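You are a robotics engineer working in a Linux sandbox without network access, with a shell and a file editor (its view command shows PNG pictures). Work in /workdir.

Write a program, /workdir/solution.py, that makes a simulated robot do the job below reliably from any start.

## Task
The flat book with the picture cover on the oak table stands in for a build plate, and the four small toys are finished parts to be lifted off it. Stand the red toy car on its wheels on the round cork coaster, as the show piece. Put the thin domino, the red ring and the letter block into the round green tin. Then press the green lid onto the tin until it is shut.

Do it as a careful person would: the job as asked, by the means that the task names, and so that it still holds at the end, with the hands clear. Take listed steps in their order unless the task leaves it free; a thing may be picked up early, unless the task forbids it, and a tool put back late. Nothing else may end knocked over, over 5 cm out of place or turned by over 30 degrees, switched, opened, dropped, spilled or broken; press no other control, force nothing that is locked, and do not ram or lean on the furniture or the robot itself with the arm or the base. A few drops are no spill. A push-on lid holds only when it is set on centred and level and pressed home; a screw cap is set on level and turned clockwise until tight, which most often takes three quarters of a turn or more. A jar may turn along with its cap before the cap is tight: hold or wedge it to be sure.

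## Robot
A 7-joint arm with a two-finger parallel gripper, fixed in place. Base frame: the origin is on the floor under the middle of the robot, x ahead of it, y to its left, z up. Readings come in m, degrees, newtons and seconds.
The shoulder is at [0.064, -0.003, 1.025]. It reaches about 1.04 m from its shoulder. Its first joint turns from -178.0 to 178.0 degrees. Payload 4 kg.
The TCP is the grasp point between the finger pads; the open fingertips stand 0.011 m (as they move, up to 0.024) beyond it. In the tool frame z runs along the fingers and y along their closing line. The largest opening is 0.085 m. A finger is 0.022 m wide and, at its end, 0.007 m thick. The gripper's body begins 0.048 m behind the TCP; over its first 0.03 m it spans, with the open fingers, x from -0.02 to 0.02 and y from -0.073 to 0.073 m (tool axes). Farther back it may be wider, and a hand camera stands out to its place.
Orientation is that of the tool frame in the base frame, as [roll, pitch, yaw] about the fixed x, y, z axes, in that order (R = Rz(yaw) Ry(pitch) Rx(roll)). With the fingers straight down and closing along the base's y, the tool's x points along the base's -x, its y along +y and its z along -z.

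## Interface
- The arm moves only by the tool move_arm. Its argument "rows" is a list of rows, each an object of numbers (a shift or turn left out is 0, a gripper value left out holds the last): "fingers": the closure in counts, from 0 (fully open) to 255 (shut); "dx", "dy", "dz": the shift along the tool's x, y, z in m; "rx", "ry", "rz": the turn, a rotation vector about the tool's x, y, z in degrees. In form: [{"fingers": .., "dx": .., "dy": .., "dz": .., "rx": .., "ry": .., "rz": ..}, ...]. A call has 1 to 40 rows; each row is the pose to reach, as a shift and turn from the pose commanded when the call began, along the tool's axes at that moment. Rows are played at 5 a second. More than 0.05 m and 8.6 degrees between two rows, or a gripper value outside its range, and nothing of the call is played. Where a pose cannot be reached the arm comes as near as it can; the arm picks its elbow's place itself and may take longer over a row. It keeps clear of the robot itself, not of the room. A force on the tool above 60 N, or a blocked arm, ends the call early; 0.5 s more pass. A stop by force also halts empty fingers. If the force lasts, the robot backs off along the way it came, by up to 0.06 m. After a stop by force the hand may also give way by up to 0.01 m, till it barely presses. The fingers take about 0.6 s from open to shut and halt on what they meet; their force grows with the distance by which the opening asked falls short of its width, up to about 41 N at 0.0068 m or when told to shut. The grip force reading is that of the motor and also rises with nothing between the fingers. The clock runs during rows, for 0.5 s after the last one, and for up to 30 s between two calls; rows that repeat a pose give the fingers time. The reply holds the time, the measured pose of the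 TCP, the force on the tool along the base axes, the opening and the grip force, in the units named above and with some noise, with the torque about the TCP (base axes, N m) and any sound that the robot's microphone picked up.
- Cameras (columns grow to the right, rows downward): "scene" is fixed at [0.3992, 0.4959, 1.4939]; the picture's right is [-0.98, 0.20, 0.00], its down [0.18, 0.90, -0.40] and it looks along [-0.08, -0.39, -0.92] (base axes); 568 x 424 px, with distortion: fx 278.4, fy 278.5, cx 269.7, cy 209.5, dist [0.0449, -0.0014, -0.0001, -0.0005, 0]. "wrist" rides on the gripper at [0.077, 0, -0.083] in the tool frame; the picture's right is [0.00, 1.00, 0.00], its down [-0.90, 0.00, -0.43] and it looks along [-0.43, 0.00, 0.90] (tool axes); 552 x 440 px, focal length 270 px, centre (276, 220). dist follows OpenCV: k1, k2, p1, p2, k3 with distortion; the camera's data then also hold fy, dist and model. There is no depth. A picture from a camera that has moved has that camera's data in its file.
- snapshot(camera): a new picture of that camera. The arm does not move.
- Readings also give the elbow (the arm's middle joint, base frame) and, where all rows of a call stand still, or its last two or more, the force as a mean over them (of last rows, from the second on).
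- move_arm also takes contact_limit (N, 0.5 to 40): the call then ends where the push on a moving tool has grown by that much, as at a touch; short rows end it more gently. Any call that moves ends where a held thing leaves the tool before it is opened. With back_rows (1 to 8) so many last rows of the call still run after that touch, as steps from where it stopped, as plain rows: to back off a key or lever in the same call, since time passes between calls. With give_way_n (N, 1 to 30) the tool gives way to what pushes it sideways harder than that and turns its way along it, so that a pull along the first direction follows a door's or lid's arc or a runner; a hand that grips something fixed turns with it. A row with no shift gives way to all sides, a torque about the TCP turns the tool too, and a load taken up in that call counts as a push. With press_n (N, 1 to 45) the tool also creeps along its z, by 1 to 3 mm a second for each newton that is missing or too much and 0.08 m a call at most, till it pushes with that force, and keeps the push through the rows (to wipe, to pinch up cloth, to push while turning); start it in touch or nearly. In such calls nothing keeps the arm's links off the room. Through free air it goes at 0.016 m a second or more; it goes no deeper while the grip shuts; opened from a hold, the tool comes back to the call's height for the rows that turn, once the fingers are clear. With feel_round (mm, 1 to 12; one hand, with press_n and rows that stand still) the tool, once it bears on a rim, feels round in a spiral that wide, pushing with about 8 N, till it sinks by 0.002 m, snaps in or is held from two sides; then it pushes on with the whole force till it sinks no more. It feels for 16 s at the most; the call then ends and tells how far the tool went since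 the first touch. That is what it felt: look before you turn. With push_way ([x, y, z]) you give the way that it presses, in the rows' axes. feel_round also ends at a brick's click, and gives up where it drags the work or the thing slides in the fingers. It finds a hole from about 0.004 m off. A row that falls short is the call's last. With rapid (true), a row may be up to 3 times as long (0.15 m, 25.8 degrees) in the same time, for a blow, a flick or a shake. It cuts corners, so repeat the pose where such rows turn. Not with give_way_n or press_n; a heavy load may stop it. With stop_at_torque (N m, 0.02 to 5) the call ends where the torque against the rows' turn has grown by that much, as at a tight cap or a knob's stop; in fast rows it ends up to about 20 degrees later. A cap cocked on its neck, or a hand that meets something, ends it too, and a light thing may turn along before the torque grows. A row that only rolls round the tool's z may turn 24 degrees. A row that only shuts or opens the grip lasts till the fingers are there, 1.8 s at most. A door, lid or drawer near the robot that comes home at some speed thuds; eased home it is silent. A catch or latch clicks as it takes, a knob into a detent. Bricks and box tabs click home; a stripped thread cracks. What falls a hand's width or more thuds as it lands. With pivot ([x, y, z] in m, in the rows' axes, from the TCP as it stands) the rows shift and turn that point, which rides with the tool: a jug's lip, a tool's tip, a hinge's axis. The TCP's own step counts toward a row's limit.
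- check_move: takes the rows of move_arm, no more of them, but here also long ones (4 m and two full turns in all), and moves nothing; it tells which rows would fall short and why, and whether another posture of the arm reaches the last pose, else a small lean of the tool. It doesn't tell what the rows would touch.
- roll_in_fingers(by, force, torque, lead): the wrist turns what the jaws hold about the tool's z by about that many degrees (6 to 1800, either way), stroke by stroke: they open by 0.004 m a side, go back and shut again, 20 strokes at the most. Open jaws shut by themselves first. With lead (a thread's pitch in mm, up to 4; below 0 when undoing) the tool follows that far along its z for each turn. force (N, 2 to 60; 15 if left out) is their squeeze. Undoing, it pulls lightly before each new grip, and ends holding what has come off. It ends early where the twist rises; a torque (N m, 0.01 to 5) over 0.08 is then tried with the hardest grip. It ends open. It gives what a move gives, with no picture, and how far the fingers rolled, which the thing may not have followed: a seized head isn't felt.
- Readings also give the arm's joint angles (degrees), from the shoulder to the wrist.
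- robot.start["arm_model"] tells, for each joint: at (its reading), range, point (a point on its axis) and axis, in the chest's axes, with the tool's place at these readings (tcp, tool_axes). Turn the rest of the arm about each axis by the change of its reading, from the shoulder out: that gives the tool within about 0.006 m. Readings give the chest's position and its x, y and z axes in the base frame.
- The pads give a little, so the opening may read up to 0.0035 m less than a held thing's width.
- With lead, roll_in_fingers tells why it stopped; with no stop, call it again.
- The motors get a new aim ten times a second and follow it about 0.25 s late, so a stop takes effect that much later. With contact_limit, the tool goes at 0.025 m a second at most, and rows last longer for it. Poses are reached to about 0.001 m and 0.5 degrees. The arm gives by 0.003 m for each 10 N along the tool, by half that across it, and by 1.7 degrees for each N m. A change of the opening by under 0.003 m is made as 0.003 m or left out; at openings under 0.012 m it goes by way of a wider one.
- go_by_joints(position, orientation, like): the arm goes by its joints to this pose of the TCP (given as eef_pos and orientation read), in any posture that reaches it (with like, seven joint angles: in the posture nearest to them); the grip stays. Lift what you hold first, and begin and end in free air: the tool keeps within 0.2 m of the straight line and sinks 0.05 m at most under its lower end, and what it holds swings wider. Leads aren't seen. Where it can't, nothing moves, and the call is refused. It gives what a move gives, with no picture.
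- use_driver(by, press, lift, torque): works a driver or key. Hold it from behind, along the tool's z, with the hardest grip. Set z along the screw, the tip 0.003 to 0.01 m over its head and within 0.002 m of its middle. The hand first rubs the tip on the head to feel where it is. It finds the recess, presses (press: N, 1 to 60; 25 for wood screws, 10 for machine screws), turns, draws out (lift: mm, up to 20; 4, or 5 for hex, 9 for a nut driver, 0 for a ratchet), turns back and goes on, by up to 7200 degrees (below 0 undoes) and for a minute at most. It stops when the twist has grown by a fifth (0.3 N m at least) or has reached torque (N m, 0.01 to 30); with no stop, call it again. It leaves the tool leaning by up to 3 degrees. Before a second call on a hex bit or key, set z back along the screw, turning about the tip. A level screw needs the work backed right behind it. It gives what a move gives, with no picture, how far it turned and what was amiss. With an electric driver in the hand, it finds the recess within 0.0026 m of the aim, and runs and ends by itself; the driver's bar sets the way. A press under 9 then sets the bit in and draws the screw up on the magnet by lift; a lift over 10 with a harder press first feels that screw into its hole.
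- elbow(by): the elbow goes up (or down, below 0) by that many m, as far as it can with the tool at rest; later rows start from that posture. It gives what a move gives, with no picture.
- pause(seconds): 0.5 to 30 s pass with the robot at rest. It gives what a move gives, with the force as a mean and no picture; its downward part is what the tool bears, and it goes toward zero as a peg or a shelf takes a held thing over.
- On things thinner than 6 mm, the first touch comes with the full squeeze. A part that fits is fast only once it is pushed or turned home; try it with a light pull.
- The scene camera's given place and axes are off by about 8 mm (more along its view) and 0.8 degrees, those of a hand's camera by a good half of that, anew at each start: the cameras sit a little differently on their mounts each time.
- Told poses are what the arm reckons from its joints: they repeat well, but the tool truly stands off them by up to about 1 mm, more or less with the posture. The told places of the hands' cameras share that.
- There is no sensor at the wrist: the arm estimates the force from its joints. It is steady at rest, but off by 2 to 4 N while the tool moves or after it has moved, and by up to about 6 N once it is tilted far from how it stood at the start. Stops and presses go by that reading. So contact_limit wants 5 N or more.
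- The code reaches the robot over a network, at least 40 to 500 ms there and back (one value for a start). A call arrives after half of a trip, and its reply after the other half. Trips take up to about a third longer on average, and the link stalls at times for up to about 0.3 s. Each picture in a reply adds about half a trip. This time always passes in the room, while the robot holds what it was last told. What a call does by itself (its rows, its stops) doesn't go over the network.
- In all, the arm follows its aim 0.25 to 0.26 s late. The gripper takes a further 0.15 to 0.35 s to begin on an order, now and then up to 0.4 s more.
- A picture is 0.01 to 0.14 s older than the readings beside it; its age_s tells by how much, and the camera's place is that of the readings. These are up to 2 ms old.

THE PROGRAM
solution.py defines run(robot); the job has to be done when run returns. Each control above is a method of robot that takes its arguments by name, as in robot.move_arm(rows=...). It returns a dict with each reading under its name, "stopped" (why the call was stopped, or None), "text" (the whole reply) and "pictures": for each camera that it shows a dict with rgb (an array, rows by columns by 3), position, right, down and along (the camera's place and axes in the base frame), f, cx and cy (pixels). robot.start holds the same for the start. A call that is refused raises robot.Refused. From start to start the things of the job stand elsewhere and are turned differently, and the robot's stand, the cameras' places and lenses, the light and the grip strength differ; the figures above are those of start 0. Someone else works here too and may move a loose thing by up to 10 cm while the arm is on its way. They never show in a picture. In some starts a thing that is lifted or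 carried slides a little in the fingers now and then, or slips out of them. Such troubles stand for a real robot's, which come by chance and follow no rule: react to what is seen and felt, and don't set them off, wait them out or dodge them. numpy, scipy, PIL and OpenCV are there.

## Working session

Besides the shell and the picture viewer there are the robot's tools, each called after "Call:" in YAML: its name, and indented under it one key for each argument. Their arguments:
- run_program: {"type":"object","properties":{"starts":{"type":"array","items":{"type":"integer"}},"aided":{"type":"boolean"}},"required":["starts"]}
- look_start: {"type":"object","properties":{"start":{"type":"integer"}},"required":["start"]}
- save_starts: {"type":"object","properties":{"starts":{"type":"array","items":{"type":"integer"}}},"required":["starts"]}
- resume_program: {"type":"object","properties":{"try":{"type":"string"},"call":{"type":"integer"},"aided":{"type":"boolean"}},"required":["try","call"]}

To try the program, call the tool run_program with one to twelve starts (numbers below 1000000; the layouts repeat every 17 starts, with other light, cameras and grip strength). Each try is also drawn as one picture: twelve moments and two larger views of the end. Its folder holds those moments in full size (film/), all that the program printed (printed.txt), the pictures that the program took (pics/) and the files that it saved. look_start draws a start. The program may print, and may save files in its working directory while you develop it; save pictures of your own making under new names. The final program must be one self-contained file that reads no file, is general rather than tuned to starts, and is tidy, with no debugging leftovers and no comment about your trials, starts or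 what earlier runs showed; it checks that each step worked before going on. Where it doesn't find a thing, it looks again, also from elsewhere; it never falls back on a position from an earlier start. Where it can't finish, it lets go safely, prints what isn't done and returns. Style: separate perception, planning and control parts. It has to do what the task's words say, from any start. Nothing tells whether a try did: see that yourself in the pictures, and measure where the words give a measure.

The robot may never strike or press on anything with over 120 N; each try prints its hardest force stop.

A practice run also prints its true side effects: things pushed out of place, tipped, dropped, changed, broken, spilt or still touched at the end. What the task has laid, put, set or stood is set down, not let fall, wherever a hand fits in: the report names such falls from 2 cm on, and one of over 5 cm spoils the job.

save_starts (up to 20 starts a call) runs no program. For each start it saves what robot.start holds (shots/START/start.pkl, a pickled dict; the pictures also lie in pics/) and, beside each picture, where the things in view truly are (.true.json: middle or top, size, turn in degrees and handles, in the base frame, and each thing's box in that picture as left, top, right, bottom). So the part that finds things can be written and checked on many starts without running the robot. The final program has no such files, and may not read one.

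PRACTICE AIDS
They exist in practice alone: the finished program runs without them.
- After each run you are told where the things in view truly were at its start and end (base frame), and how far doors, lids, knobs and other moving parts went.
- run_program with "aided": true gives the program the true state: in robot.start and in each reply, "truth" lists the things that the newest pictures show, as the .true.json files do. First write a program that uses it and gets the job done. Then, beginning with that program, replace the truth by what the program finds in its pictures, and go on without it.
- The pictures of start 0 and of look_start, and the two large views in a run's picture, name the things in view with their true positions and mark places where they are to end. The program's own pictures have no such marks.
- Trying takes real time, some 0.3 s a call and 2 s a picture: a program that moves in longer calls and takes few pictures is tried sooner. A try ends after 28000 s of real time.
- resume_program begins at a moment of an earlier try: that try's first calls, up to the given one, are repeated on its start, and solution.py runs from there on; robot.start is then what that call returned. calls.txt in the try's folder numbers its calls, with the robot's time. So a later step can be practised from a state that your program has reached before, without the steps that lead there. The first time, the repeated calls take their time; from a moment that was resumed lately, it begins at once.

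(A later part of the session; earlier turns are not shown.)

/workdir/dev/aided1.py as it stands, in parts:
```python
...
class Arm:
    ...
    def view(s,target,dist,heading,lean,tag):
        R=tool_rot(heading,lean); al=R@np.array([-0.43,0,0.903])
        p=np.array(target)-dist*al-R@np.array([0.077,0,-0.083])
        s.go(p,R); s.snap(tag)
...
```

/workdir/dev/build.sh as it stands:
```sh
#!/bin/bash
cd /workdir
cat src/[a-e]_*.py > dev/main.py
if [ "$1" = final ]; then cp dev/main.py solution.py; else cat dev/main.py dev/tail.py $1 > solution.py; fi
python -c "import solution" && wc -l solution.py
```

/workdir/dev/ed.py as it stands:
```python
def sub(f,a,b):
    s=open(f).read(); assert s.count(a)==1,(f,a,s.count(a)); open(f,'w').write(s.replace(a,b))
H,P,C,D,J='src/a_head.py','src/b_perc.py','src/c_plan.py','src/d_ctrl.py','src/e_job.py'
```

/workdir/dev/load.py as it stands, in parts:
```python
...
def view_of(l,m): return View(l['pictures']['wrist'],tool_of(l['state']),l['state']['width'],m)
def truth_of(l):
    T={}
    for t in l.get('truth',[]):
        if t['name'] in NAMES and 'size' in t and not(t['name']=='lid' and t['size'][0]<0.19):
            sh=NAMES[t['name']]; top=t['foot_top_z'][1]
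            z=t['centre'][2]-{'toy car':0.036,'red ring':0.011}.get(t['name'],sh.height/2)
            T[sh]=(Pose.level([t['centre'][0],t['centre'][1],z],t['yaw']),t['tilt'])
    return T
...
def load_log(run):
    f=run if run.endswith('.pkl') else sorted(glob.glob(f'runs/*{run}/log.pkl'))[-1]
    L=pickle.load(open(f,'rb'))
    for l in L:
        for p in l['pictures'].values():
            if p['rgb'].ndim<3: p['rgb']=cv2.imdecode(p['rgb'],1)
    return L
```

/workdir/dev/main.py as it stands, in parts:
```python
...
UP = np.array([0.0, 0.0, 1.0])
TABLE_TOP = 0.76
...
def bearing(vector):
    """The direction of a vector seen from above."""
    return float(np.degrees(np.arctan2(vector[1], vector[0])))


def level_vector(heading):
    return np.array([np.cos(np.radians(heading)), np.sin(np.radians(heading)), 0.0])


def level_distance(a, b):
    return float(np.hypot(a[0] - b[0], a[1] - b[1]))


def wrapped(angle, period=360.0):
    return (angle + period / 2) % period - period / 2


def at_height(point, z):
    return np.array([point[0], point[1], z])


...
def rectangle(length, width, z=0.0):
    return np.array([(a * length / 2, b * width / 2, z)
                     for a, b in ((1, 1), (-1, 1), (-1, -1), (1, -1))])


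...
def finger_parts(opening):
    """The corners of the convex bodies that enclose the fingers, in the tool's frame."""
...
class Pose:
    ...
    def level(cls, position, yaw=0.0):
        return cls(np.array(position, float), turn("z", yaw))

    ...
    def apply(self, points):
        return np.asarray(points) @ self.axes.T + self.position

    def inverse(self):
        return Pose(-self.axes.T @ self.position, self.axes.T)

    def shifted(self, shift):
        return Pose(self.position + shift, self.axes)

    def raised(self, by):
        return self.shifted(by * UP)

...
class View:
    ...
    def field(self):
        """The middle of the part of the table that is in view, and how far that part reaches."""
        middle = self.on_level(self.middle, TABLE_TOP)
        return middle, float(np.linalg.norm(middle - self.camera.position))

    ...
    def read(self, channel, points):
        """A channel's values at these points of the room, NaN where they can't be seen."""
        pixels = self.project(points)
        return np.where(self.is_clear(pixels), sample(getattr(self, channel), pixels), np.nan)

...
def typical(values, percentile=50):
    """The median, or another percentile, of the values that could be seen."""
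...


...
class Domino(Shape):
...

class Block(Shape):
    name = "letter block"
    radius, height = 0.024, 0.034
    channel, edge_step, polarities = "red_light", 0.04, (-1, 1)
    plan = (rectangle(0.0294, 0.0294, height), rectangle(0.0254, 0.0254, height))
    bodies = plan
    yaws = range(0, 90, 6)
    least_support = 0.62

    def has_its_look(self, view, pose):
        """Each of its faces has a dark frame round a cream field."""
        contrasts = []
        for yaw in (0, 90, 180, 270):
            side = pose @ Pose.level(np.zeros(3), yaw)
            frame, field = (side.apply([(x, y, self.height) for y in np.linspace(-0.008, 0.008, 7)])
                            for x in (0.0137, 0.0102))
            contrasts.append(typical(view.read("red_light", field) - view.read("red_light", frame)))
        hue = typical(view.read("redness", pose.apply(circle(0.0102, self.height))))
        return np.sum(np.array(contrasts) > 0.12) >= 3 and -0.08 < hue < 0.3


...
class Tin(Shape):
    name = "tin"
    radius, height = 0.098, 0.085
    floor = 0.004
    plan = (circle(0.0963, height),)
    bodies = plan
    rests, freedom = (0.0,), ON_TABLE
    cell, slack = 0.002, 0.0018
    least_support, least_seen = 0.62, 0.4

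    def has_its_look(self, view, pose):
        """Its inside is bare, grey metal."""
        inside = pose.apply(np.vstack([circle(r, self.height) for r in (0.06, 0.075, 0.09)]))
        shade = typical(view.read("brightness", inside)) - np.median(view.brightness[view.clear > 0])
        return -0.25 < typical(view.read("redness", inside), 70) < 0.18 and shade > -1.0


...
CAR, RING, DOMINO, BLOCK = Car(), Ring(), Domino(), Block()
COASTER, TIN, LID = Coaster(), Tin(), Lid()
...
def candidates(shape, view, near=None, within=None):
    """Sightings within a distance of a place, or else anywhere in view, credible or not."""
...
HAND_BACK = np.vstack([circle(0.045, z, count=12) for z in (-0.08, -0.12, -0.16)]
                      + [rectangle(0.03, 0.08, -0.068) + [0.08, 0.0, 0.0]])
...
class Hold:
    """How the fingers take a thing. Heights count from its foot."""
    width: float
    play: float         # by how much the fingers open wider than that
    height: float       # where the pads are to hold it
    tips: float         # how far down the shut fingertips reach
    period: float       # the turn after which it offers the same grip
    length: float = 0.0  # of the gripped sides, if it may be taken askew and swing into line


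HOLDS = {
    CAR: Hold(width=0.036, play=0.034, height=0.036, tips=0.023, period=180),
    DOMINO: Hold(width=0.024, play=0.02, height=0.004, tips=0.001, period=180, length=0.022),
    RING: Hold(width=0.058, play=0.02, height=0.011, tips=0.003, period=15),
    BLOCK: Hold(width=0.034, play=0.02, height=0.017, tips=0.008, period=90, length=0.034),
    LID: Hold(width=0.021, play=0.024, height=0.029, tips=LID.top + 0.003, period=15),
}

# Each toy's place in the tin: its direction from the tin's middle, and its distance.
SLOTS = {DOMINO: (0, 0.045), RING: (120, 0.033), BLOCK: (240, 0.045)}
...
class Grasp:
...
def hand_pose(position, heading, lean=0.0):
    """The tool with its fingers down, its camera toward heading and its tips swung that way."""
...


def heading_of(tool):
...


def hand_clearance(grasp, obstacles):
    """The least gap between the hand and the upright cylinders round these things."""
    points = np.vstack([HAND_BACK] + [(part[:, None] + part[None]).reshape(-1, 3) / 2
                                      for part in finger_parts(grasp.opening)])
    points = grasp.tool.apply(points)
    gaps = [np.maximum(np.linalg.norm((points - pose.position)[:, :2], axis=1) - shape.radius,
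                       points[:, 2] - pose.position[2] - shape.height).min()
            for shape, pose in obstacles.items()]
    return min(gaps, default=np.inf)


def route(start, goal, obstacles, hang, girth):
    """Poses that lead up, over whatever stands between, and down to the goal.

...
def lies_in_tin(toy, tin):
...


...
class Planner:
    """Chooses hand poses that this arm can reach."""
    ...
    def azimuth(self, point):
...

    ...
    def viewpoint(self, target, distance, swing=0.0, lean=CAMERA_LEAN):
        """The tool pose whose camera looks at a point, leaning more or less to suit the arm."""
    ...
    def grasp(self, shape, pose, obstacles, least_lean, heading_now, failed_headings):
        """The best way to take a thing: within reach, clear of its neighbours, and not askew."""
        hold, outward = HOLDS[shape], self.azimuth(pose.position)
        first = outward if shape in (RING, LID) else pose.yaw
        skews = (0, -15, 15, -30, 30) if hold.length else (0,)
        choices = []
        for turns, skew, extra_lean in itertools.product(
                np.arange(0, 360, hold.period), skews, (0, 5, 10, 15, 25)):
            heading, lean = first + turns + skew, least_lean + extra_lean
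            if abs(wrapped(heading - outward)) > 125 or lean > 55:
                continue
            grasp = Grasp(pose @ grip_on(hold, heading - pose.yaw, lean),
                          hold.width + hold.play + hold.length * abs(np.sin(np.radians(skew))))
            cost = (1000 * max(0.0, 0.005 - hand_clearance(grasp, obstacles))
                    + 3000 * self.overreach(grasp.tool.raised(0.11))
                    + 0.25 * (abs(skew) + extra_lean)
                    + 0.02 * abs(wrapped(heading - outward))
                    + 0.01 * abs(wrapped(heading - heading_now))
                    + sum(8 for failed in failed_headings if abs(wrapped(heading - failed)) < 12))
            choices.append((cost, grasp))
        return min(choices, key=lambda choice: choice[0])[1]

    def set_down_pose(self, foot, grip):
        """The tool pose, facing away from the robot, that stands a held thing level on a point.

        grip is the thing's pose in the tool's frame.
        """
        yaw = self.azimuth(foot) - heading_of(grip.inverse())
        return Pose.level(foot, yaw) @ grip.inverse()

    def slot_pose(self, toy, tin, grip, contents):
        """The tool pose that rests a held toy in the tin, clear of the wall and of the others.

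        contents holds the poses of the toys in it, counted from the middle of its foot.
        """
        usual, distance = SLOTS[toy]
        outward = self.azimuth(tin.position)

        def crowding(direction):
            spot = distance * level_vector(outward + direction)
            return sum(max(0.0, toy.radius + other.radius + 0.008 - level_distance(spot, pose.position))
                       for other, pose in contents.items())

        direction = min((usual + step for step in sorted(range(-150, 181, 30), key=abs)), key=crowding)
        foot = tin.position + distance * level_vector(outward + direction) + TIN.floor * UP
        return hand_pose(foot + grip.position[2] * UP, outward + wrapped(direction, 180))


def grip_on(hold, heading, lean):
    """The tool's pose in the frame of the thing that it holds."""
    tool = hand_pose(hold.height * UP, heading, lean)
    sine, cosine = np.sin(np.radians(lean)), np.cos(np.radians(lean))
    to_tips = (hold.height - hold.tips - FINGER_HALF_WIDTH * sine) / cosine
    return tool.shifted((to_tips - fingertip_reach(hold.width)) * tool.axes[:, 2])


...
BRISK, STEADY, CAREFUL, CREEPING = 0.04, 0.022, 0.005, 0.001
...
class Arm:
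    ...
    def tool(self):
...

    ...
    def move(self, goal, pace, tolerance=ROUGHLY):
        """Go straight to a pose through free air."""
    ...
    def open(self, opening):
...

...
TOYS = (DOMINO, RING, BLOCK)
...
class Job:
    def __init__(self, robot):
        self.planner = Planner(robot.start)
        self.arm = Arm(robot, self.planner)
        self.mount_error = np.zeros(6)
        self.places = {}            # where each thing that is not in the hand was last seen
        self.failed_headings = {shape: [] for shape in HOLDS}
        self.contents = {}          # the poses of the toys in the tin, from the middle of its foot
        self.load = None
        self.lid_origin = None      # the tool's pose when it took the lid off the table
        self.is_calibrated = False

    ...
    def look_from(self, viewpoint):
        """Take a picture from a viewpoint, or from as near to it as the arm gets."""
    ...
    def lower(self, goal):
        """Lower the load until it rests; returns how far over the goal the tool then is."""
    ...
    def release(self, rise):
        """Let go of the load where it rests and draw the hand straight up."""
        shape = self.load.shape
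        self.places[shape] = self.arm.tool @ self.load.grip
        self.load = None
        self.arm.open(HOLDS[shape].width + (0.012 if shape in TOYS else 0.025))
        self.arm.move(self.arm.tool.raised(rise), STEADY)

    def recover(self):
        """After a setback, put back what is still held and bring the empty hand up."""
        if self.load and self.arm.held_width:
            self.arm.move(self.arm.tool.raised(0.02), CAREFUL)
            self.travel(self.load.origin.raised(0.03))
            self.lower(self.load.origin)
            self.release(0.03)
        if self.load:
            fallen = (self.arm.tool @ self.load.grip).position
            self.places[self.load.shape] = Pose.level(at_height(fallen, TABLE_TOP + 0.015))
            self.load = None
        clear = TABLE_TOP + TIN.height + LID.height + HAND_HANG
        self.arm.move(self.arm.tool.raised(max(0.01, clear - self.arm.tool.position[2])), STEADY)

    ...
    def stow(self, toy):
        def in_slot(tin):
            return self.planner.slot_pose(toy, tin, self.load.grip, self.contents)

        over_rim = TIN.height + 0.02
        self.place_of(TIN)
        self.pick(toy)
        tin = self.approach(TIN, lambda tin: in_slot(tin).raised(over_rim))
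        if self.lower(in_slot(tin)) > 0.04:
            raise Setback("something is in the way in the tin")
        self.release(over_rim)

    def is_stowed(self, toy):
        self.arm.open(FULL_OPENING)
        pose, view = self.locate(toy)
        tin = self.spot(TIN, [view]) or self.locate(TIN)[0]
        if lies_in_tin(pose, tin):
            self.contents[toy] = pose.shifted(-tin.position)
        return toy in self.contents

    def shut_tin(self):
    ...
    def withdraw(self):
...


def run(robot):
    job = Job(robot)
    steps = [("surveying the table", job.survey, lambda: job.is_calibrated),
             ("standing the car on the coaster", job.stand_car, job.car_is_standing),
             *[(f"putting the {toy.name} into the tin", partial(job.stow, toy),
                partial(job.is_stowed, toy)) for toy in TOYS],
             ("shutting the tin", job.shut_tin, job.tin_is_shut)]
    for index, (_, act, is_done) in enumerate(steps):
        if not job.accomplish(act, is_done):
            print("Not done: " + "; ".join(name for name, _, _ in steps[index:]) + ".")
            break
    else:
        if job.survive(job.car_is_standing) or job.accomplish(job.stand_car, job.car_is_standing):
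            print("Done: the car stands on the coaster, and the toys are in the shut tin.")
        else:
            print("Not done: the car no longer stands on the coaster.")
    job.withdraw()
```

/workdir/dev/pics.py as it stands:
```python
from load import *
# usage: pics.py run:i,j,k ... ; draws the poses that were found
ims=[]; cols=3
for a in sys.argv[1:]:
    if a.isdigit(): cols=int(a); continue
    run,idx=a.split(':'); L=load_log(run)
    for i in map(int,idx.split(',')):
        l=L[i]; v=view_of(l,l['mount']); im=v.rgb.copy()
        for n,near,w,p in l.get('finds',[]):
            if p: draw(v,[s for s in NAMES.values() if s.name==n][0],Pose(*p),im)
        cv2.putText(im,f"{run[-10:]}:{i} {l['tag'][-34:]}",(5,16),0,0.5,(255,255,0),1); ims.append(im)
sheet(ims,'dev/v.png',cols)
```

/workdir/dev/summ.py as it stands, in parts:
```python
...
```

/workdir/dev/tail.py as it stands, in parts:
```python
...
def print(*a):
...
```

```bash
cd /workdir; python dev/summ.py 010_start11 | cut -c1-160; tail -22 runs/008_start11/log.txt | cut -c1-150 | grep -v "^PIC\|find" ; grep -n "PIC.*stow:\(block\|ring\|domino\)>approach" runs/008_start12/log.txt; grep -n "snapshot" runs/008_start12/calls.txt | sed -n '14,28p' | tr '\n' ';'
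```

```text
010_start11 pics 50
  miss 6 stand_car>place_of:coaster>locate:coaster>look_from coaster None TRUE [0.507, 0.603, 0.76] -169.0 0 (0.1
  miss 7 stand_car>place_of:coaster>locate:coaster>look_from coaster None TRUE [0.507, 0.603, 0.76] -169.0 0 (0.1
  miss 8 stand_car>place_of:coaster>locate:coaster>look_from coaster None TRUE [0.507, 0.603, 0.76] -169.0 0 (0.1
  miss 9 stand_car>place_of:coaster>locate:coaster>look_from coaster None TRUE [0.507, 0.603, 0.76] -169.0 0 (0.1
  miss 10 stand_car>place_of:coaster>locate:coaster>look_from coaster None TRUE [0.507, 0.603, 0.76] -169.0 0 (0.1
  miss 11 stand_car>place_of:coaster>locate:coaster>look_from coaster None TRUE [0.507, 0.603, 0.76] -169.0 0 (0.1
  miss 12 stand_car>place_of:coaster>locate:coaster>look_from coaster None TRUE [0.507, 0.603, 0.76] -169.0 0 (0.1
  off 15 stand_car>pick:car>measure:car fit2 toy car [0.510 [3.1, -1.4, -2.2]
  miss 20 stow:domino>pick:domino>measure:domino>locate:domino>look_from domino None (0.9s)
  miss 21 stow:domino>pick:domino>measure:domino>locate:domino>look_from domino None (1.0s)
  off 23 stow:domino>pick:domino>measure:domino fit2 domino [0.4827 [1.7, -1.8, -2.4]
  miss 27 stow:ring>pick:ring>measure:ring>locate:ring>look_from red ring None TRUE [0.575, 0.31, 0.775] 90.0 0 (0.0s
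  miss 28 stow:ring>pick:ring>measure:ring>locate:ring>look_from red ring None TRUE [0.575, 0.31, 0.775] 90.0 0 (0.1s
  miss 29 stow:ring>pick:ring>measure:ring>locate:ring>look_from red ring None TRUE [0.575, 0.31, 0.775] 90.0 0 (0.0s
  miss 30 stow:ring>pick:ring>measure:ring>locate:ring>look_from red ring None TRUE [0.575, 0.31, 0.775] 90.0 0 (0.0s
  miss 31 stow:ring>pick:ring>measure:ring>locate:ring>look_from red ring None TRUE [0.575, 0.31, 0.775] 90.0 0 (0.1s
  miss 37 stow:block>pick:block>measure:block>locate:block>look_from letter block None TRUE [0.575, 0.19, 0.775] 90.0 0 (
  miss 38 stow:block>pick:block>measure:block>locate:block>look_from letter block None TRUE [0.575, 0.19, 0.775] 90.0 0 (
  off 43 is_stowed:block>locate:block>look_from find letter block [ [2.0, -2.7, 12.7]
  off 46 shut_tin>pick:lid>measure:lid fit2 lid [0.7708, 0 [0.8, -2.6, -0.5]
  off 48 shut_tin>regard_load fit1 lid [0.4929, - [-1.1, -2.4, -1.5]
  shut_tin heard: snap']
*** Setback: the tin can't be made out from close by.
 615.7 recover n6  p=[0.4788, -0.0589, 0.9723] h=-8.1 t=14.7 F=[-0.5, 0.4, 0.4] w=0.024 
 619.2 recover>travel n14  p=[0.4844, 0.0823, 0.8931] h=70.3 t=0.3 F=[-1.6, -0.6, -0.2] w=0.024 
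 620.8 recover>travel n5  p=[0.4833, 0.0819, 0.8159] h=70.3 t=0.2 F=[-1.4, -1.7, -1.0] w=0.024 
 622.4 recover>lower n5 contact_limit=8 p=[0.4841, 0.0819, 0.7985] h=70.3 t=0.3 F=[-0.2, 0.1, -0.1] w=0.024 
 626.0 recover>lower n23 contact_limit=5 p=[0.4845, 0.0824, 0.7881] h=70.3 t=0.2 F=[-0.6, -0.6, 0.0] w=0.024 ["stopped in row 15: the force on the too
 627.2 recover>release:domino n2  p=[0.4845, 0.0824, 0.7881] h=70.3 t=0.2 F=[-0.6, -0.6, -0.4] w=0.036 ['mean force: [-0.55, -0.55, -0.43]']
 628.4 recover>release:domino n3  p=[0.484, 0.0822, 0.8182] h=70.3 t=0.2 F=[-0.2, 0.4, -1.1] w=0.036 
 630.0 recover n5  p=[0.4842, 0.0826, 0.9035] h=70.3 t=0.3 F=[-1.0, -0.6, -0.1] w=0.036 
 632.0 is_stowed:domino n2  p=[0.4842, 0.0825, 0.9033] h=70.3 t=0.3 F=[-1.2, -0.4, 0.1] w=0.0853 ['mean force: [-1.2, -0.39, -0.05]']
 635.2 is_stowed:domino>locate:domino>look_from>travel n13  p=[0.4516, 0.0757, 0.8884] h=10.9 t=25.0 F=[0.0, 0.1, -0.9] w=0.0853 
 636.2 is_stowed:domino>locate:domino>look_from>travel n2  p=[0.4531, 0.0759, 0.8748] h=10.9 t=24.9 F=[0.1, -0.7, -1.3] w=0.0853 
 638.0 is_stowed:domino>locate:tin>look_from>travel n2  p=[0.4523, 0.0753, 0.8882] h=10.9 t=25.0 F=[-0.8, 0.2, 0.2] w=0.0853 
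 639.7 is_stowed:domino>locate:tin>look_from>travel n5  p=[0.4801, -0.0584, 0.9521] h=-8.0 t=15.0 F=[-0.1, -0.1, -0.2] w=0.0853 
*** Not done: putting the domino into the tin; putting the red ring into the tin; putting the letter block into the tin; shutting the tin.
 641.1 withdraw>recover n2  p=[0.4795, -0.0583, 0.9625] h=-8.0 t=15.0 F=[1.8, -0.8, -0.1] w=0.0853 
 643.3 withdraw>travel n8  p=[0.5573, 0.1348, 1.1023] h=15.1 t=23.6 F=[0.3, -0.2, -2.5] w=0.0853 
76:PIC 15 stow:domino>approach:tin
108:PIC 20 stow:ring>approach:tin
136:PIC 25 stow:block>approach:tin
46:46 85.1 s snapshot;52:52 94.0 s snapshot;57:57 104.1 s snapshot;66:66 121.2 s snapshot;69:69 126.0 s snapshot;72:72 128.6 s snapshot;77:77 135.4 s snapshot;82:82 144.9 s snapshot;89:89 161.1 s snapshot;91:91 163.6 s snapshot;93:93 166.2 s snapshot;98:98 173.5 s snapshot;103:103 182.9 s snapshot;111:111 201.1 s snapshot;113:113 202.9 s snapshot;
```

```bash
cd /workdir; python - <<'E'
import sys; sys.path.insert(0,'dev')
from ed import *
sub(C,'''    """The least gap between the hand and the upright cylinders round these things."""
    points = np.vstack([HAND_BACK] + [(part[:, None] + part[None]).reshape(-1, 3) / 2
                                      for part in finger_parts(grasp.opening)])
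    points = grasp.tool.apply(points)
    gaps = [np.maximum(np.linalg.norm((points - pose.position)[:, :2], axis=1) - shape.radius,
                       points[:, 2] - pose.position[2] - shape.height).min()
            for shape, pose in obstacles.items()]
    return min(gaps, default=np.inf)
''','''    """The least gap between the hand and the upright cylinders round these things."""
    points = np.vstack([HAND_BACK] + [(part[:, None] + part[None]).reshape(-1, 3) / 2
                                      for part in finger_parts(grasp.opening)])
    points, least = grasp.tool.apply(points), np.inf
    for shape, pose in obstacles.items():
        beside = np.linalg.norm((points - pose.position)[:, :2], axis=1) - shape.radius
        if shape is TIN and level_distance(grasp.tool.position, pose.position) < TIN.radius:
            beside = -beside - TIN.wall
        above = points[:, 2] - pose.position[2] - shape.height
        least = min(least, np.maximum(beside, above).min())
    return least
''')
sub(P,"    floor = 0.004\n","    floor, wall = 0.004, 0.003\n")
sub(C,"skews, (0, 5, 10, 15, 25)):","skews, (-20, -10, 0, 5, 10, 15, 25)):")
sub(C,"if abs(wrapped(heading - outward)) > 125 or lean > 55:","if abs(wrapped(heading - outward)) > 125 or lean > 55 or 0 <= lean < least_lean:")
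sub(C,"0.25 * (abs(skew) + extra_lean)","0.25 * (abs(skew) + abs(extra_lean))")
sub(C,"FINGER_HALF_WIDTH * sine) / cosine","FINGER_HALF_WIDTH * abs(sine)) / cosine")
E
cat > dev/mkhook.py <<'E'
from load import *
# usage: mkhook.py run pic body.py ; writes dev/hook.py, which restores the job's state as at that picture and runs body(job)
L=load_log(sys.argv[1]); i=int(sys.argv[2]); T={}
for l in L[:i+1]:
    for n,near,w,p in l.get('finds',[]):
        if p: T[n]=(p[0].tolist(),p[1].tolist())
open('dev/hook.py','w').write(f'''
def _run(robot):
    job = Job(robot); job.mount_error = np.array({L[i]['mount'].tolist()}); job.is_calibrated = True
    job.places = {{s: Pose(np.array(p[0]), np.array(p[1])) for s in _NAMES for n, p in {T}.items() if n == s.name}}
    body(job)
'''+open(sys.argv[3]).read())
E
cat > dev/b1.py <<'E'
def body(job):
    tin = job.places[TIN]
    job.contents = {t: job.places[t].shifted(-tin.position) for t in (DOMINO, RING)}
    job.arm.open(0.05); job.arm.robot.pause(seconds=1.5)
    job.places[BLOCK] = Pose.level(at_height(job.arm.tool.position, 0.77))
    job.stow(BLOCK)
    print(job.is_stowed(BLOCK))
E
python dev/mkhook.py 008_start12 25 dev/b1.py; dev/build.sh dev/hook.py
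```

```text
1423 solution.py
```

Call:
resume_program:
  try: "008_start12"
  call: 103
  aided: true

```text
start 12: the program ran to its end; ended at 226 s after 25 calls; force stops 0; side effects: block was dropped, not set down; letter block was let fall 9 cm into its place; picture: runs/011_start12/film.png
truly, at the start (base frame, m): toy car middle [0.48, 0.275, 0.811], turned 90.0 degrees; coaster middle [0.433, 0.513, 0.763], turned -41.0 degrees; red ring middle [0.575, 0.36, 0.786], turned 90.0 degrees; games tin middle [0.505, -0.072, 0.802], turned -53.0 degrees; letter block middle [0.575, 0.24, 0.792], turned 90.0 degrees; domino middle [0.48, 0.385, 0.779], turned 90.0 degrees; rear axle of the toy car middle [0.48, 0.239, 0.791], turned to -0.0 degrees (shut 0.0, open 360.0); front axle of the toy car middle [0.48, 0.311, 0.791], turned to -0.0 degrees (shut 0.0, open 360.0); book middle [0.53, 0.31, 0.767], turned 90.0 degrees; lid middle [0.77, 0.11, 0.777], turned 90.0 degrees
truly, at the end (base frame, m): toy car middle [0.435, 0.514, 0.802], turned 54.0 degrees; coaster middle [0.433, 0.513, 0.763], turned -41.0 degrees; red ring middle [0.493, -0.041, 0.775], turned -9.0 degrees; games tin middle [0.505, -0.072, 0.802], turned -53.0 degrees; letter block middle [0.478, -0.105, 0.781], turned 141.0 degrees; domino middle [0.552, -0.081, 0.768], turned -9.0 degrees; right table drawer middle [0.56, -0.05, 0.65], slid to 0.0 (shut 0.0, open 0.33); teaspoon middle [0.74, -0.09, 0.767], turned 170.0 degrees; mug middle [0.75, -0.21, 0.807], turned -120.0 degrees; lid middle [0.77, 0.11, 0.777], turned 90.0 degrees; mug middle [0.75, -0.37, 0.807], turned -70.0 degrees; book middle [0.53, 0.31, 0.767], turned 90.0 degrees
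truly, parts that move: rear axle of the toy car turns from 0 (shut) to 360 (open) degrees: -0 at the start, -0.1 to 0.9 on the way, 0.6 at the end; front axle of the toy car turns from 0 (shut) to 360 (open) degrees: -0 at the start, -1.4 to -0 on the way, -1.4 at the end; remote power key slides from 0 (shut) to 2 (open) mm: -0 at the start, -0 to -0 on the way, -0 at the end; remote louder key slides from 0 (shut) to 2 (open) mm: -0 at the start, -0 to -0 on the way, -0 at the end; remote quieter key slides from 0 (shut) to 2 (open) mm: -0 at the start, -0 to -0 on the way, -0 at the end; remote channel key slides from 0 (shut) to 2 (open) mm: -0 at the start, -0 to -0 on the way, -0 at the end; remote mute key slides from 0 (shut) to 2 (open) mm: -0 at the start, -0 to -0 on the way, -0 at the end; right table drawer slides from 0 (shut) to 330 (open) mm: 0 at the start, 0 to 0 on the way, 0 at the end
True
```

```bash
cd /workdir; cut -c1-175 runs/011_start12/log.txt
```

```text
 184.3  n2  p=[0.4784, -0.1077, 0.899] h=50.8 t=0.1 F=[0.0, 2.1, -0.5] w=0.0496 ['mean force: [0.05, 2.03, -0.59]', 'heard: thud']
 186.3  n0  p=[0.4784, -0.1077, 0.8989] h=50.8 t=0.1 F=[0.1, 2.0, -0.5] w=0.0496 ['mean force: [0.04, 2.04, -0.54]']
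 188.1 stow:block>pick:block n2  p=[0.4784, -0.1077, 0.8989] h=50.8 t=0.1 F=[0.0, 2.1, -0.5] w=0.0853 ['mean force: [0.05, 2.04, -0.53]']
 191.4 stow:block>pick:block>measure:block>locate:block>look_from>reaches>travel n14  p=[0.4464, -0.0989, 0.9069] h=-14.5 t=24.9 F=[-0.1, 1.9, -0.3] w=0.0853 
PIC 0 stow:block>pick:block>measure:block>locate:block>look_from
   find letter block [0.4783, -0.1092, 0.7802] yaw 51.0 tilt 0.0 err [0.3, -1.2, 16.2] tyaw 141.0 ttilt 0 (0.3s)
 195.2 stow:block>pick:block>measure:block>travel n14  p=[0.4785, -0.1092, 0.8877] h=51.1 t=0.2 F=[-0.4, 1.4, -1.0] w=0.0853 
 196.2 stow:block>pick:block>measure:block>travel n2  p=[0.4779, -0.1097, 0.8617] h=51.0 t=0.3 F=[0.2, 1.5, -0.3] w=0.0853 
PIC 1 stow:block>pick:block>measure:block
   find letter block [0.4783, -0.1085, 0.7629] yaw 50.9 tilt 0.0 err [0.3, -0.5, -1.1] tyaw 141.0 ttilt 0 (0.1s)
   fit2 letter block [0.4786, -0.1081, 0.7639] yaw 50.9 tilt 0.0 sup 1.00 seen 1.00 guess [0.4783, -0.1085, 0.7629] yaw 50.9 tilt 0.0 err [0.6, -0.1, -0.1] tyaw 141.0 ttilt 0
 197.8 stow:block>pick:block n2  p=[0.4779, -0.1096, 0.8618] h=51.0 t=0.3 F=[0.2, 1.4, -0.2] w=0.0545 ['mean force: [0.16, 1.4, -0.27]']
 198.9 stow:block>pick:block>travel n3  p=[0.4807, -0.1059, 0.8459] h=50.9 t=9.9 F=[-0.9, 1.0, 0.5] w=0.0545 
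 201.5 stow:block>pick:block>straddle:block n10 contact_limit=8 p=[0.4805, -0.1056, 0.8014] h=51.0 t=10.1 F=[-0.6, 1.3, 0.0] w=0.0545 
 203.4 stow:block>pick:block>straddle:block n7 contact_limit=5 p=[0.4798, -0.106, 0.7956] h=51.0 t=10.1 F=[-0.5, 1.5, 0.5] w=0.0545 
PIC 2 stow:block>pick:block>has_moved:block
   find letter block [0.4785, -0.1087, 0.7635] yaw 51.0 tilt 0.0 err [0.5, -0.7, -0.5] tyaw 141.0 ttilt 0 (0.2s)
 205.3 stow:block>pick:block n2  p=[0.4799, -0.106, 0.7958] h=51.0 t=10.1 F=[-0.4, 1.6, 0.5] w=0.0339 ['mean force: [-0.43, 1.6, 0.48]']
 207.0 stow:block>pick:block n5  p=[0.4797, -0.1064, 0.826] h=51.0 t=10.1 F=[1.1, 0.6, -1.2] w=0.0339 
 208.6 stow:block>approach:tin>travel n5  p=[0.4792, -0.1061, 0.8954] h=51.0 t=10.1 F=[0.6, 1.6, -1.2] w=0.0339 
 209.7 stow:block>approach:tin>travel n3  p=[0.4779, -0.1074, 0.9012] h=50.4 t=0.1 F=[-1.1, 2.2, -1.3] w=0.0339 
PIC 3 stow:block>approach:tin
   find tin [0.5061, -0.0719, 0.7597] yaw 1.1 tilt 0.0 err [1.1, 0.1, 0.2] tyaw -53.0 ttilt 0 (0.1s)
 214.5 stow:block>lower n20 contact_limit=8 p=[0.4779, -0.1064, 0.8095] h=50.8 t=0.1 F=[-1.5, 0.2, 1.7] w=0.0339 
 218.2 stow:block>lower n35 contact_limit=5 p=[0.477, -0.1063, 0.7988] h=50.8 t=0.1 F=[-1.5, 0.7, 1.3] w=0.0339 ["stopped in row 16: the force on the tool changed by as much a
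 219.5 stow:block>release:block n2  p=[0.477, -0.1063, 0.7988] h=51.3 t=0.1 F=[-1.8, 1.0, 0.4] w=0.0455 ['mean force: [-1.7, 0.94, 0.63]']
 221.3 stow:block>release:block n6  p=[0.4765, -0.1065, 0.9038] h=51.4 t=0.1 F=[-0.7, 1.4, -1.1] w=0.0455 
 222.6 is_stowed:block n2  p=[0.4766, -0.1065, 0.9039] h=51.4 t=0.1 F=[-0.7, 1.4, -1.1] w=0.0853 ['mean force: [-0.69, 1.41, -1.09]']
 226.0 is_stowed:block>locate:block>look_from>reaches>travel n14  p=[0.4471, -0.0959, 0.9025] h=-14.1 t=25.2 F=[-0.6, 0.7, 1.1] w=0.0853 
PIC 4 is_stowed:block>locate:block>look_from
   find letter block [0.4788, -0.1055, 0.7801] yaw 51.5 tilt 0.0 err [0.8, -0.5, 16.1] tyaw 141.0 ttilt 0 (0.3s)
   find tin [0.5058, -0.0736, 0.7603] yaw 0.6 tilt 0.0 err [0.8, -1.6, 0.8] tyaw -53.0 ttilt 0 (0.1s)
*** True
```

```bash
cd /workdir; python - <<'E'
import sys,re; sys.path.insert(0,'dev')
from ed import *
s=open(C).read()
a=s.index("    def set_down_pose(self, foot, grip):"); b=s.index("def grip_on(")
s=s[:a]+'''    def set_down_pose(self, foot, grip, swing=0.0):
        """The tool pose, facing away from the robot, that stands a held thing level on a point.

        grip is the thing's pose in the tool's frame.
        """
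        yaw = self.azimuth(foot) + swing - heading_of(grip.inverse())
        return Pose.level(foot, yaw) @ grip.inverse()

    def slot_pose(self, toy, tin, grip, contents):
        """The tool pose that rests a held toy on a free place in the tin, clear of the wall.

        contents tells where toys have come to lie in it, counted from the middle of its foot.
        """
        usual, distance = SLOTS[toy]
        taken = {other: pose.shifted(tin.position) for other, pose in contents.items()}
        obstacles = {other: pose for other, pose in taken.items() if other is not toy} | {TIN: tin}
        choices = []
        for step, flip in itertools.product(range(-180, 180, 15), (0, 180)):
            direction = self.azimuth(tin.position) + usual + step
            foot = tin.position + distance * level_vector(direction) + TIN.floor * UP
            swing = wrapped(direction + flip - self.azimuth(foot))
            if abs(swing) > 100:
                continue
            tool = self.set_down_pose(foot, grip, swing)
            letting_go = Grasp(tool, HOLDS[toy].width + HOLDS[toy].release)
            overlaps = [max(0.0, toy.radius + other.radius - level_distance(foot, pose.position))
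                        for other, pose in taken.items()]
            cost = (1000 * max(0.0, 0.002 - hand_clearance(letting_go, obstacles))
                    + 1000 * np.linalg.norm(overlaps) + 0.02 * abs(step) + 0.01 * abs(swing))
            choices.append((cost, tool))
        return min(choices, key=lambda choice: choice[0])[1]


'''+s[b:]
open(C,'w').write(s)
sub(C,'''    length: float = 0.0  # of the gripped sides, if it may be taken askew and swing into line
''','''    length: float = 0.0     # of the gripped sides, if it may be taken askew and swing into line
    release: float = 0.012  # by how much the fingers open to let it go
''')
sub(C,"tips=0.023, period=180)","tips=0.023, period=180, release=0.025)")
sub(C,"tips=LID.top + 0.003, period=15)","tips=LID.top + 0.003, period=15,\n              release=0.025)")
sub(C,"# Each toy's place in the tin:","# Each toy's usual place in the tin:")
sub(J,"self.arm.open(HOLDS[shape].width + (0.012 if shape in TOYS else 0.025))","self.arm.open(HOLDS[shape].width + HOLDS[shape].release)")
sub(J,'''        self.load = None
        self.arm.open(HOLDS''','''        self.fallen.discard(shape)
        self.load = None
        self.arm.open(HOLDS''')
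sub(J,'''            fallen = (self.arm.tool @ self.load.grip).position
            self.places[self.load.shape] = Pose.level(at_height(fallen, TABLE_TOP + 0.015))
''','''            lost_at = (self.arm.tool @ self.load.grip).position
            self.places[self.load.shape] = Pose.level(at_height(lost_at, TABLE_TOP + 0.015))
            if lost_at[2] > TABLE_TOP + 0.02:
                self.fallen.add(self.load.shape)
''')
sub(J,'''        self.load = None
        self.lid_origin''','''        self.fallen = set()         # the things that have fallen and not been set down since
        self.load = None
        self.lid_origin''')
sub(J,'''        if lies_in_tin(pose, tin):
            self.contents[toy] = pose.shifted(-tin.position)
        return toy in self.contents
''','''        self.contents.pop(toy, None)
        if lies_in_tin(pose, tin):
            self.contents[toy] = pose.shifted(-tin.position)
        return toy in self.contents and toy not in self.fallen
''')
E
cat > dev/t5.py <<'E'
from load import *
s=pickle.load(open('shots/0/start.pkl','rb')); P=Planner(s)
tin=Pose.level([0.45,-0.1,0.76]); C={}
def show(toy,lean=0):
    grip=grip_on(HOLDS[toy],0,lean).inverse(); t=P.slot_pose(toy,tin,grip,C); foot=(t@grip).position
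    print(toy.name,lean,'dir',round(wrapped(bearing(foot-tin.position)-P.azimuth(tin.position))),'heading',round(wrapped(heading_of(t)-P.azimuth(tin.position))),'clear',round(hand_clearance(Grasp(t,HOLDS[toy].width+.012),{TIN:tin}),4),round(hand_clearance(Grasp(t,HOLDS[toy].width+.012),{o:p.shifted(tin.position) for o,p in C.items() if o is not toy}),4))
    return Pose.level(foot-tin.position)
for toy in TOYS:
    C[toy]=show(toy); print(' fallen:'); show(toy); show(toy,10); show(toy,-10)
E
python dev/t5.py
cat > dev/b1.py <<'E'
def body(job):
    tin = job.places[TIN]
    job.contents = {t: job.places[t].shifted(-tin.position) for t in (DOMINO, RING)}
    job.arm.open(0.05); job.arm.robot.pause(seconds=1.5)
    job.places[BLOCK] = Pose.level(at_height(job.arm.tool.position, 0.77)); job.fallen.add(BLOCK)
    print(job.is_stowed(BLOCK))
    job.stow(BLOCK)
    print(job.is_stowed(BLOCK))
E
python dev/mkhook.py 008_start12 25 dev/b1.py; dev/build.sh dev/hook.py
```

```text
domino 0 dir 0 heading 0 clear 0.0036 inf
 fallen:
domino 0 dir -75 heading -75 clear 0.0036 inf
domino 10 dir -75 heading -75 clear 0.0077 inf
domino -10 dir -90 heading 90 clear 0.0077 inf
red ring 0 dir 120 heading -60 clear 0.0032 0.017
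 fallen:
red ring 0 dir -105 heading 75 clear 0.0032 0.0062
red ring 10 dir -105 heading 75 clear -0.0017 0.0056
red ring -10 dir -105 heading 75 clear 0.01 0.0071
letter block 0 dir -120 heading 60 clear 0.003 0.02
 fallen:
letter block 0 dir -60 heading -60 clear 0.003 0.0005
letter block 10 dir -60 heading -60 clear 0.0097 0.0002
letter block -10 dir -60 heading -60 clear -0.0039 0.0024
1438 solution.py
```

Call:
resume_program:
  try: "008_start12"
  call: 103
  aided: true

```text
start 12: the program ran to its end; ended at 233 s after 29 calls; force stops 0; side effects: block was dropped, not set down; letter block was let fall 9 cm into its place; picture: runs/012_start12/film.png
truly, at the start (base frame, m): toy car middle [0.48, 0.275, 0.811], turned 90.0 degrees; coaster middle [0.433, 0.513, 0.763], turned -41.0 degrees; red ring middle [0.575, 0.36, 0.786], turned 90.0 degrees; games tin middle [0.505, -0.072, 0.802], turned -53.0 degrees; letter block middle [0.575, 0.24, 0.792], turned 90.0 degrees; domino middle [0.48, 0.385, 0.779], turned 90.0 degrees; rear axle of the toy car middle [0.48, 0.239, 0.791], turned to -0.0 degrees (shut 0.0, open 360.0); front axle of the toy car middle [0.48, 0.311, 0.791], turned to -0.0 degrees (shut 0.0, open 360.0); book middle [0.53, 0.31, 0.767], turned 90.0 degrees; lid middle [0.77, 0.11, 0.777], turned 90.0 degrees
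truly, at the end (base frame, m): toy car middle [0.435, 0.514, 0.802], turned 54.0 degrees; coaster middle [0.433, 0.513, 0.763], turned -41.0 degrees; red ring middle [0.493, -0.041, 0.775], turned -9.0 degrees; games tin middle [0.505, -0.072, 0.802], turned -53.0 degrees; letter block middle [0.522, -0.116, 0.781], turned 21.0 degrees; domino middle [0.552, -0.081, 0.768], turned -9.0 degrees; teaspoon middle [0.74, -0.09, 0.767], turned 170.0 degrees; right table drawer middle [0.56, -0.05, 0.65], slid to 0.0 (shut 0.0, open 0.33); mug middle [0.75, -0.21, 0.807], turned -120.0 degrees; mug middle [0.75, -0.37, 0.807], turned -70.0 degrees; lid middle [0.77, 0.11, 0.777], turned 90.0 degrees; book middle [0.53, 0.31, 0.767], turned 90.0 degrees
truly, parts that move: rear axle of the toy car turns from 0 (shut) to 360 (open) degrees: -0 at the start, -0 to -0 on the way, -0 at the end; front axle of the toy car turns from 0 (shut) to 360 (open) degrees: -0 at the start, -0 to -0 on the way, -0 at the end; right table drawer slides from 0 (shut) to 330 (open) mm: 0 at the start, 0 to 0 on the way, 0 at the end
False
True
```

```bash
cd /workdir; python - <<'E'
import sys,re; sys.path.insert(0,'dev')
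from ed import *
sub(J,"return toy in self.contents and toy not in self.fallen","return toy in self.contents")
sub(J,'''        self.contents.pop(toy, None)
''','')
sub(C,'''        contents tells where toys have come to lie in it, counted from the middle of its foot.
''','''        contents holds the poses of the toys in it, counted from the middle of its foot.
''')
sub(C,'''        obstacles = {other: pose for other, pose in taken.items() if other is not toy} | {TIN: tin}
''','')
sub(C,"hand_clearance(letting_go, obstacles))","hand_clearance(letting_go, taken | {TIN: tin}))")
sub(J,'''        if self.lower(in_slot(tin)) > 0.04:
''','''        self.arm.move(in_slot(tin).raised(0.035), STEADY)
        if self.lower(in_slot(tin)) > 0.03:
''')
sub(J,'''    job.withdraw()
''','''    for shape in job.fallen:
        print(f"The {shape.name} slipped from the fingers and lies where it fell.")
    job.withdraw()
''')
E
cat > dev/b2.py <<'E'
def body(job):
    a = job.arm
    a.held_width = None
    spot = np.array([0.60, 0.40, 0.93])
    a.move(hand_pose(a.tool.position * [1, 1, 0] + [0, 0, 0.95], heading_of(a.tool), 0), BRISK)
    a.move(hand_pose([0.62, 0.12, 0.95], 12, 0), BRISK)
    a.move(hand_pose([0.66, 0.25, 0.95], 22, 70), BRISK)
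    a.move(hand_pose([0.69, 0.27, 0.90], 22, 105), BRISK)
    a.open(0.05); a.robot.pause(seconds=1.5)
    a.move(hand_pose([0.66, 0.25, 0.97], 22, 60), BRISK)
    a.open(0.085)
    p = np.array([0.69, 0.27, 0.76])
    for d, s, l in ((0.3, 0, 25), (0.21, 0, 25), (0.27, 40, 40)):
        job.spot(DOMINO, [job.look_from(job.planner.viewpoint(p, d, s, l))])
E
python dev/mkhook.py 008_start12 15 dev/b2.py; dev/build.sh dev/hook.py
```

```text
1445 solution.py
```

Call:
resume_program:
  try: "008_start12"
  call: 57
  aided: true

```text
start 12: the program ran to its end; ended at 129 s after 14 calls; force stops 0; side effects: domino was dropped, not set down; domino was let fall 13 cm into its place; picture: runs/013_start12/film.png
truly, at the start (base frame, m): toy car middle [0.48, 0.275, 0.811], turned 90.0 degrees; coaster middle [0.433, 0.513, 0.763], turned -41.0 degrees; red ring middle [0.575, 0.36, 0.786], turned 90.0 degrees; games tin middle [0.505, -0.072, 0.802], turned -53.0 degrees; letter block middle [0.575, 0.24, 0.792], turned 90.0 degrees; domino middle [0.48, 0.385, 0.779], turned 90.0 degrees; rear axle of the toy car middle [0.48, 0.239, 0.791], turned to -0.0 degrees (shut 0.0, open 360.0); front axle of the toy car middle [0.48, 0.311, 0.791], turned to -0.0 degrees (shut 0.0, open 360.0); book middle [0.53, 0.31, 0.767], turned 90.0 degrees; lid middle [0.77, 0.11, 0.777], turned 90.0 degrees
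truly, at the end (base frame, m): toy car middle [0.435, 0.514, 0.802], turned 54.0 degrees; coaster middle [0.433, 0.513, 0.763], turned -41.0 degrees; red ring middle [0.575, 0.36, 0.786], turned 90.0 degrees; games tin middle [0.505, -0.072, 0.802], turned -53.0 degrees; letter block middle [0.575, 0.24, 0.792], turned 90.0 degrees; domino middle [0.681, 0.265, 0.764], turned -158.0 degrees; lid middle [0.77, 0.11, 0.777], turned 90.0 degrees; book middle [0.53, 0.31, 0.767], turned 90.0 degrees; teaspoon middle [0.74, -0.09, 0.767], turned 170.0 degrees; tumbler middle [0.97, 0.07, 0.806], turned -90.0 degrees; yellow tulip middle [0.957, 0.327, 0.768], turned 95.0 degrees; right table drawer middle [0.56, -0.05, 0.65], slid to 0.0 (shut 0.0, open 0.33); rear axle of the toy car middle [0.413, 0.485, 0.782], turned to 0.6 degrees (shut 0.0, open 360.0); milk jug middle [0.94, -0.08, 0.81], turned -90.0 degrees; orange tulip middle [1.007, 0.307, 0.768], turned 91.0 degrees; front axle of the toy car middle [0.456, 0.543, 0.782], turned to -1.4 degrees (shut 0.0, open 360.0)
truly, parts that move: rear axle of the toy car turns from 0 (shut) to 360 (open) degrees: -0 at the start, -0.1 to 0.9 on the way, 0.6 at the end; front axle of the toy car turns from 0 (shut) to 360 (open) degrees: -0 at the start, -1.4 to -0 on the way, -1.4 at the end; remote power key slides from 0 (shut) to 2 (open) mm: -0 at the start, -0 to -0 on the way, -0 at the end; remote louder key slides from 0 (shut) to 2 (open) mm: -0 at the start, -0 to -0 on the way, -0 at the end; remote quieter key slides from 0 (shut) to 2 (open) mm: -0 at the start, -0 to -0 on the way, -0 at the end; remote channel key slides from 0 (shut) to 2 (open) mm: -0 at the start, -0 to -0 on the way, -0 at the end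; remote mute key slides from 0 (shut) to 2 (open) mm: -0 at the start, -0 to -0 on the way, -0 at the end; right table drawer slides from 0 (shut) to 330 (open) mm: 0 at the start, 0 to 0 on the way, 0 at the end
```

```bash
cd /workdir; grep -A1 PIC runs/013_start12/log.txt | cut -c1-150; python dev/pics.py 013_start12:0,1,2
```

```text
PIC 0 look_from
   find domino None TRUE [0.681, 0.265, 0.76] -158.0 180 (0.9s)
--
PIC 1 look_from
   find domino None TRUE [0.681, 0.265, 0.76] -158.0 180 (0.5s)
--
PIC 2 look_from
   find domino None TRUE [0.681, 0.265, 0.76] -158.0 180 (0.7s)
```

View /workdir/dev/v.png

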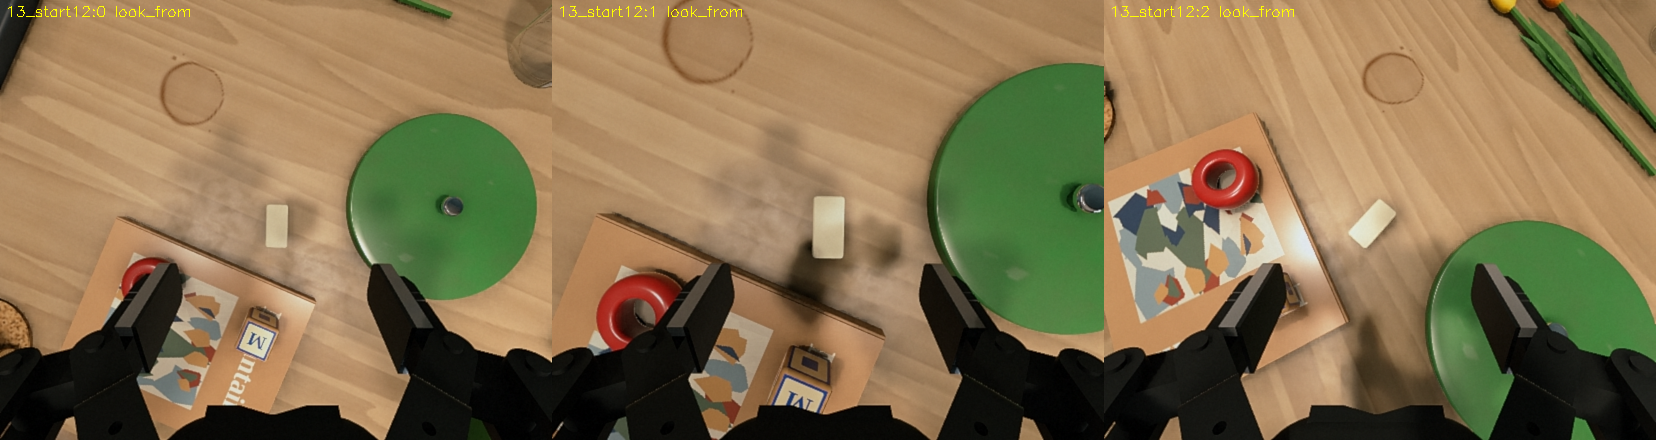

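```bash
cd /workdir; python - <<'E'
import sys,re; sys.path.insert(0,'dev')
from ed import *
sub(P,'''class Block(Shape):''','''class DominoBack(Shape):
    """The domino when it lies face down."""
    radius, height = Domino.radius, Domino.height
    plan = (rectangle(0.0475, 0.0236, height),)
    bodies = plan
    yaws = range(0, 180, 6)
    slack = 0.001
    least_support, least_seen = 0.8, 0.8

    def has_its_look(self, view, pose):
        face = pose.apply([(x, y, self.height) for x in np.linspace(-0.02, 0.02, 11)
                           for y in np.linspace(-0.008, 0.008, 5)])
        redness, blueness, brightness = (
            view.read(channel, face) for channel in ("redness", "blueness", "brightness"))
        return (-0.06 < typical(redness) < 0.14 and -0.45 < typical(blueness) < 0.0
                and typical(blueness, 95) - typical(blueness, 5) < 0.16
                and typical(brightness, 5) > np.median(view.brightness[view.clear > 0]) - 0.3)


class Block(Shape):''')
E
cat > dev/feat3.py <<'E'
from load import *
from multiprocessing import Pool
import main
M=pickle.load(open('dev/mounts.pkl','rb')); B=DominoBack()
def work(f):
    L=load_log(f); out=[]; last={}
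    for i,l in enumerate(L):
        if 'wrist' not in l['pictures'] or ('013' not in f and i%2): continue
        T=truth_of(l); last.update(T)
        v=view_of(l,M[f] if f in M else L[-1]['mount'])
        if v.field()[1]>0.35 or l['state']['finger_force']>10: continue
        for s in candidates(B,v):
            if s.support<0.6 or s.seen<0.7: continue
            p=s.pose
            face = p.apply([(x, y, 0.008) for x in np.linspace(-0.02, 0.02, 11) for y in np.linspace(-0.008, 0.008, 5)])
            r,b,br=(v.read(c,face) for c in ("redness", "blueness", "brightness"))
            ok=DOMINO in last and level_distance(p.position,last[DOMINO][0].position)<0.008
            out.append((f[5:-8]+f':{i}',ok,B.has_its_look(v,p),[s.support,s.seen,typical(r),typical(b),typical(b,95)-typical(b,5),typical(br)-np.median(v.brightness[v.clear>0]),typical(br,85)-typical(br,15)]))
    return out
if __name__=='__main__':
    R=sum(Pool(2).map(work,sorted(glob.glob('runs/00[78]*/log.pkl')+glob.glob('runs/013*/log.pkl'))),[]); pickle.dump(R,open('dev/feat3.pkl','wb'))
    print('sup seen red blue bluespread dbright brspread')
    for ok in (True,False):
        a=np.array([r[3] for r in R if r[1]==ok]); print(ok,len(a),sum(r[2] for r in R if r[1]==ok)); print(np.nanpercentile(a,[0,3,10,50,90,97,100],axis=0).round(3))
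    for r in R:
        if '013' in r[0] or not r[1] and r[2] and r[3][0]>0.65: print(r[0],r[1],r[2],np.round(r[3],3))
E
time python dev/feat3.py
```

```text
sup seen red blue bluespread dbright brspread
True 167 88
[[ 0.714  0.75  -0.063 -0.41   0.027 -0.57   0.033]
 [ 0.778  1.     0.001 -0.365  0.032 -0.476  0.058]
 [ 0.806  1.     0.002 -0.318  0.047 -0.206  0.077]
 [ 0.965  1.     0.051 -0.207  0.1    0.325  0.134]
 [ 1.     1.     0.111 -0.067  0.267  0.442  0.452]
 [ 1.     1.     0.131 -0.026  0.322  0.478  0.633]
 [ 1.     1.     0.179 -0.003  0.438  0.499  0.85 ]]
False 554 0
[[ 0.6    0.721 -0.686 -1.726  0.01  -2.098  0.008]
 [ 0.61   0.761 -0.115 -1.563  0.024 -1.378  0.023]
 [ 0.631  0.84  -0.002 -1.003  0.038 -1.015  0.057]
 [ 0.727  1.     0.252 -0.546  0.234 -0.147  0.335]
 [ 0.86   1.     0.799 -0.089  1.082  0.144  0.914]
 [ 0.904  1.     1.265  0.03   1.341  0.297  1.099]
 [ 0.97   1.     1.409  0.202  1.732  0.446  1.729]]
013_start12:0 True True [ 1.     1.     0.081 -0.28   0.048  0.258  0.051]
013_start12:0 False False [ 0.66   1.     0.161 -0.385  0.27   0.255  0.148]
013_start12:0 False False [ 0.66   1.     0.241 -0.48   0.198  0.023  0.161]
013_start12:1 True True [ 1.     1.     0.072 -0.264  0.126  0.309  0.124]
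013_start12:1 False False [ 0.75   0.842  0.268 -0.572  0.132  0.074  0.113]
013_start12:2 True False [ 1.     1.     0.021 -0.157  0.219  0.387  0.124]
013_start12:2 False False [ 0.706  0.836  0.063 -0.189  0.585  0.322  0.299]
013_start12:2 False False [ 0.639  1.     0.018 -0.106  0.314  0.394  0.119]
real	0m56.268s
user	1m47.560s
sys	0m3.635s
```

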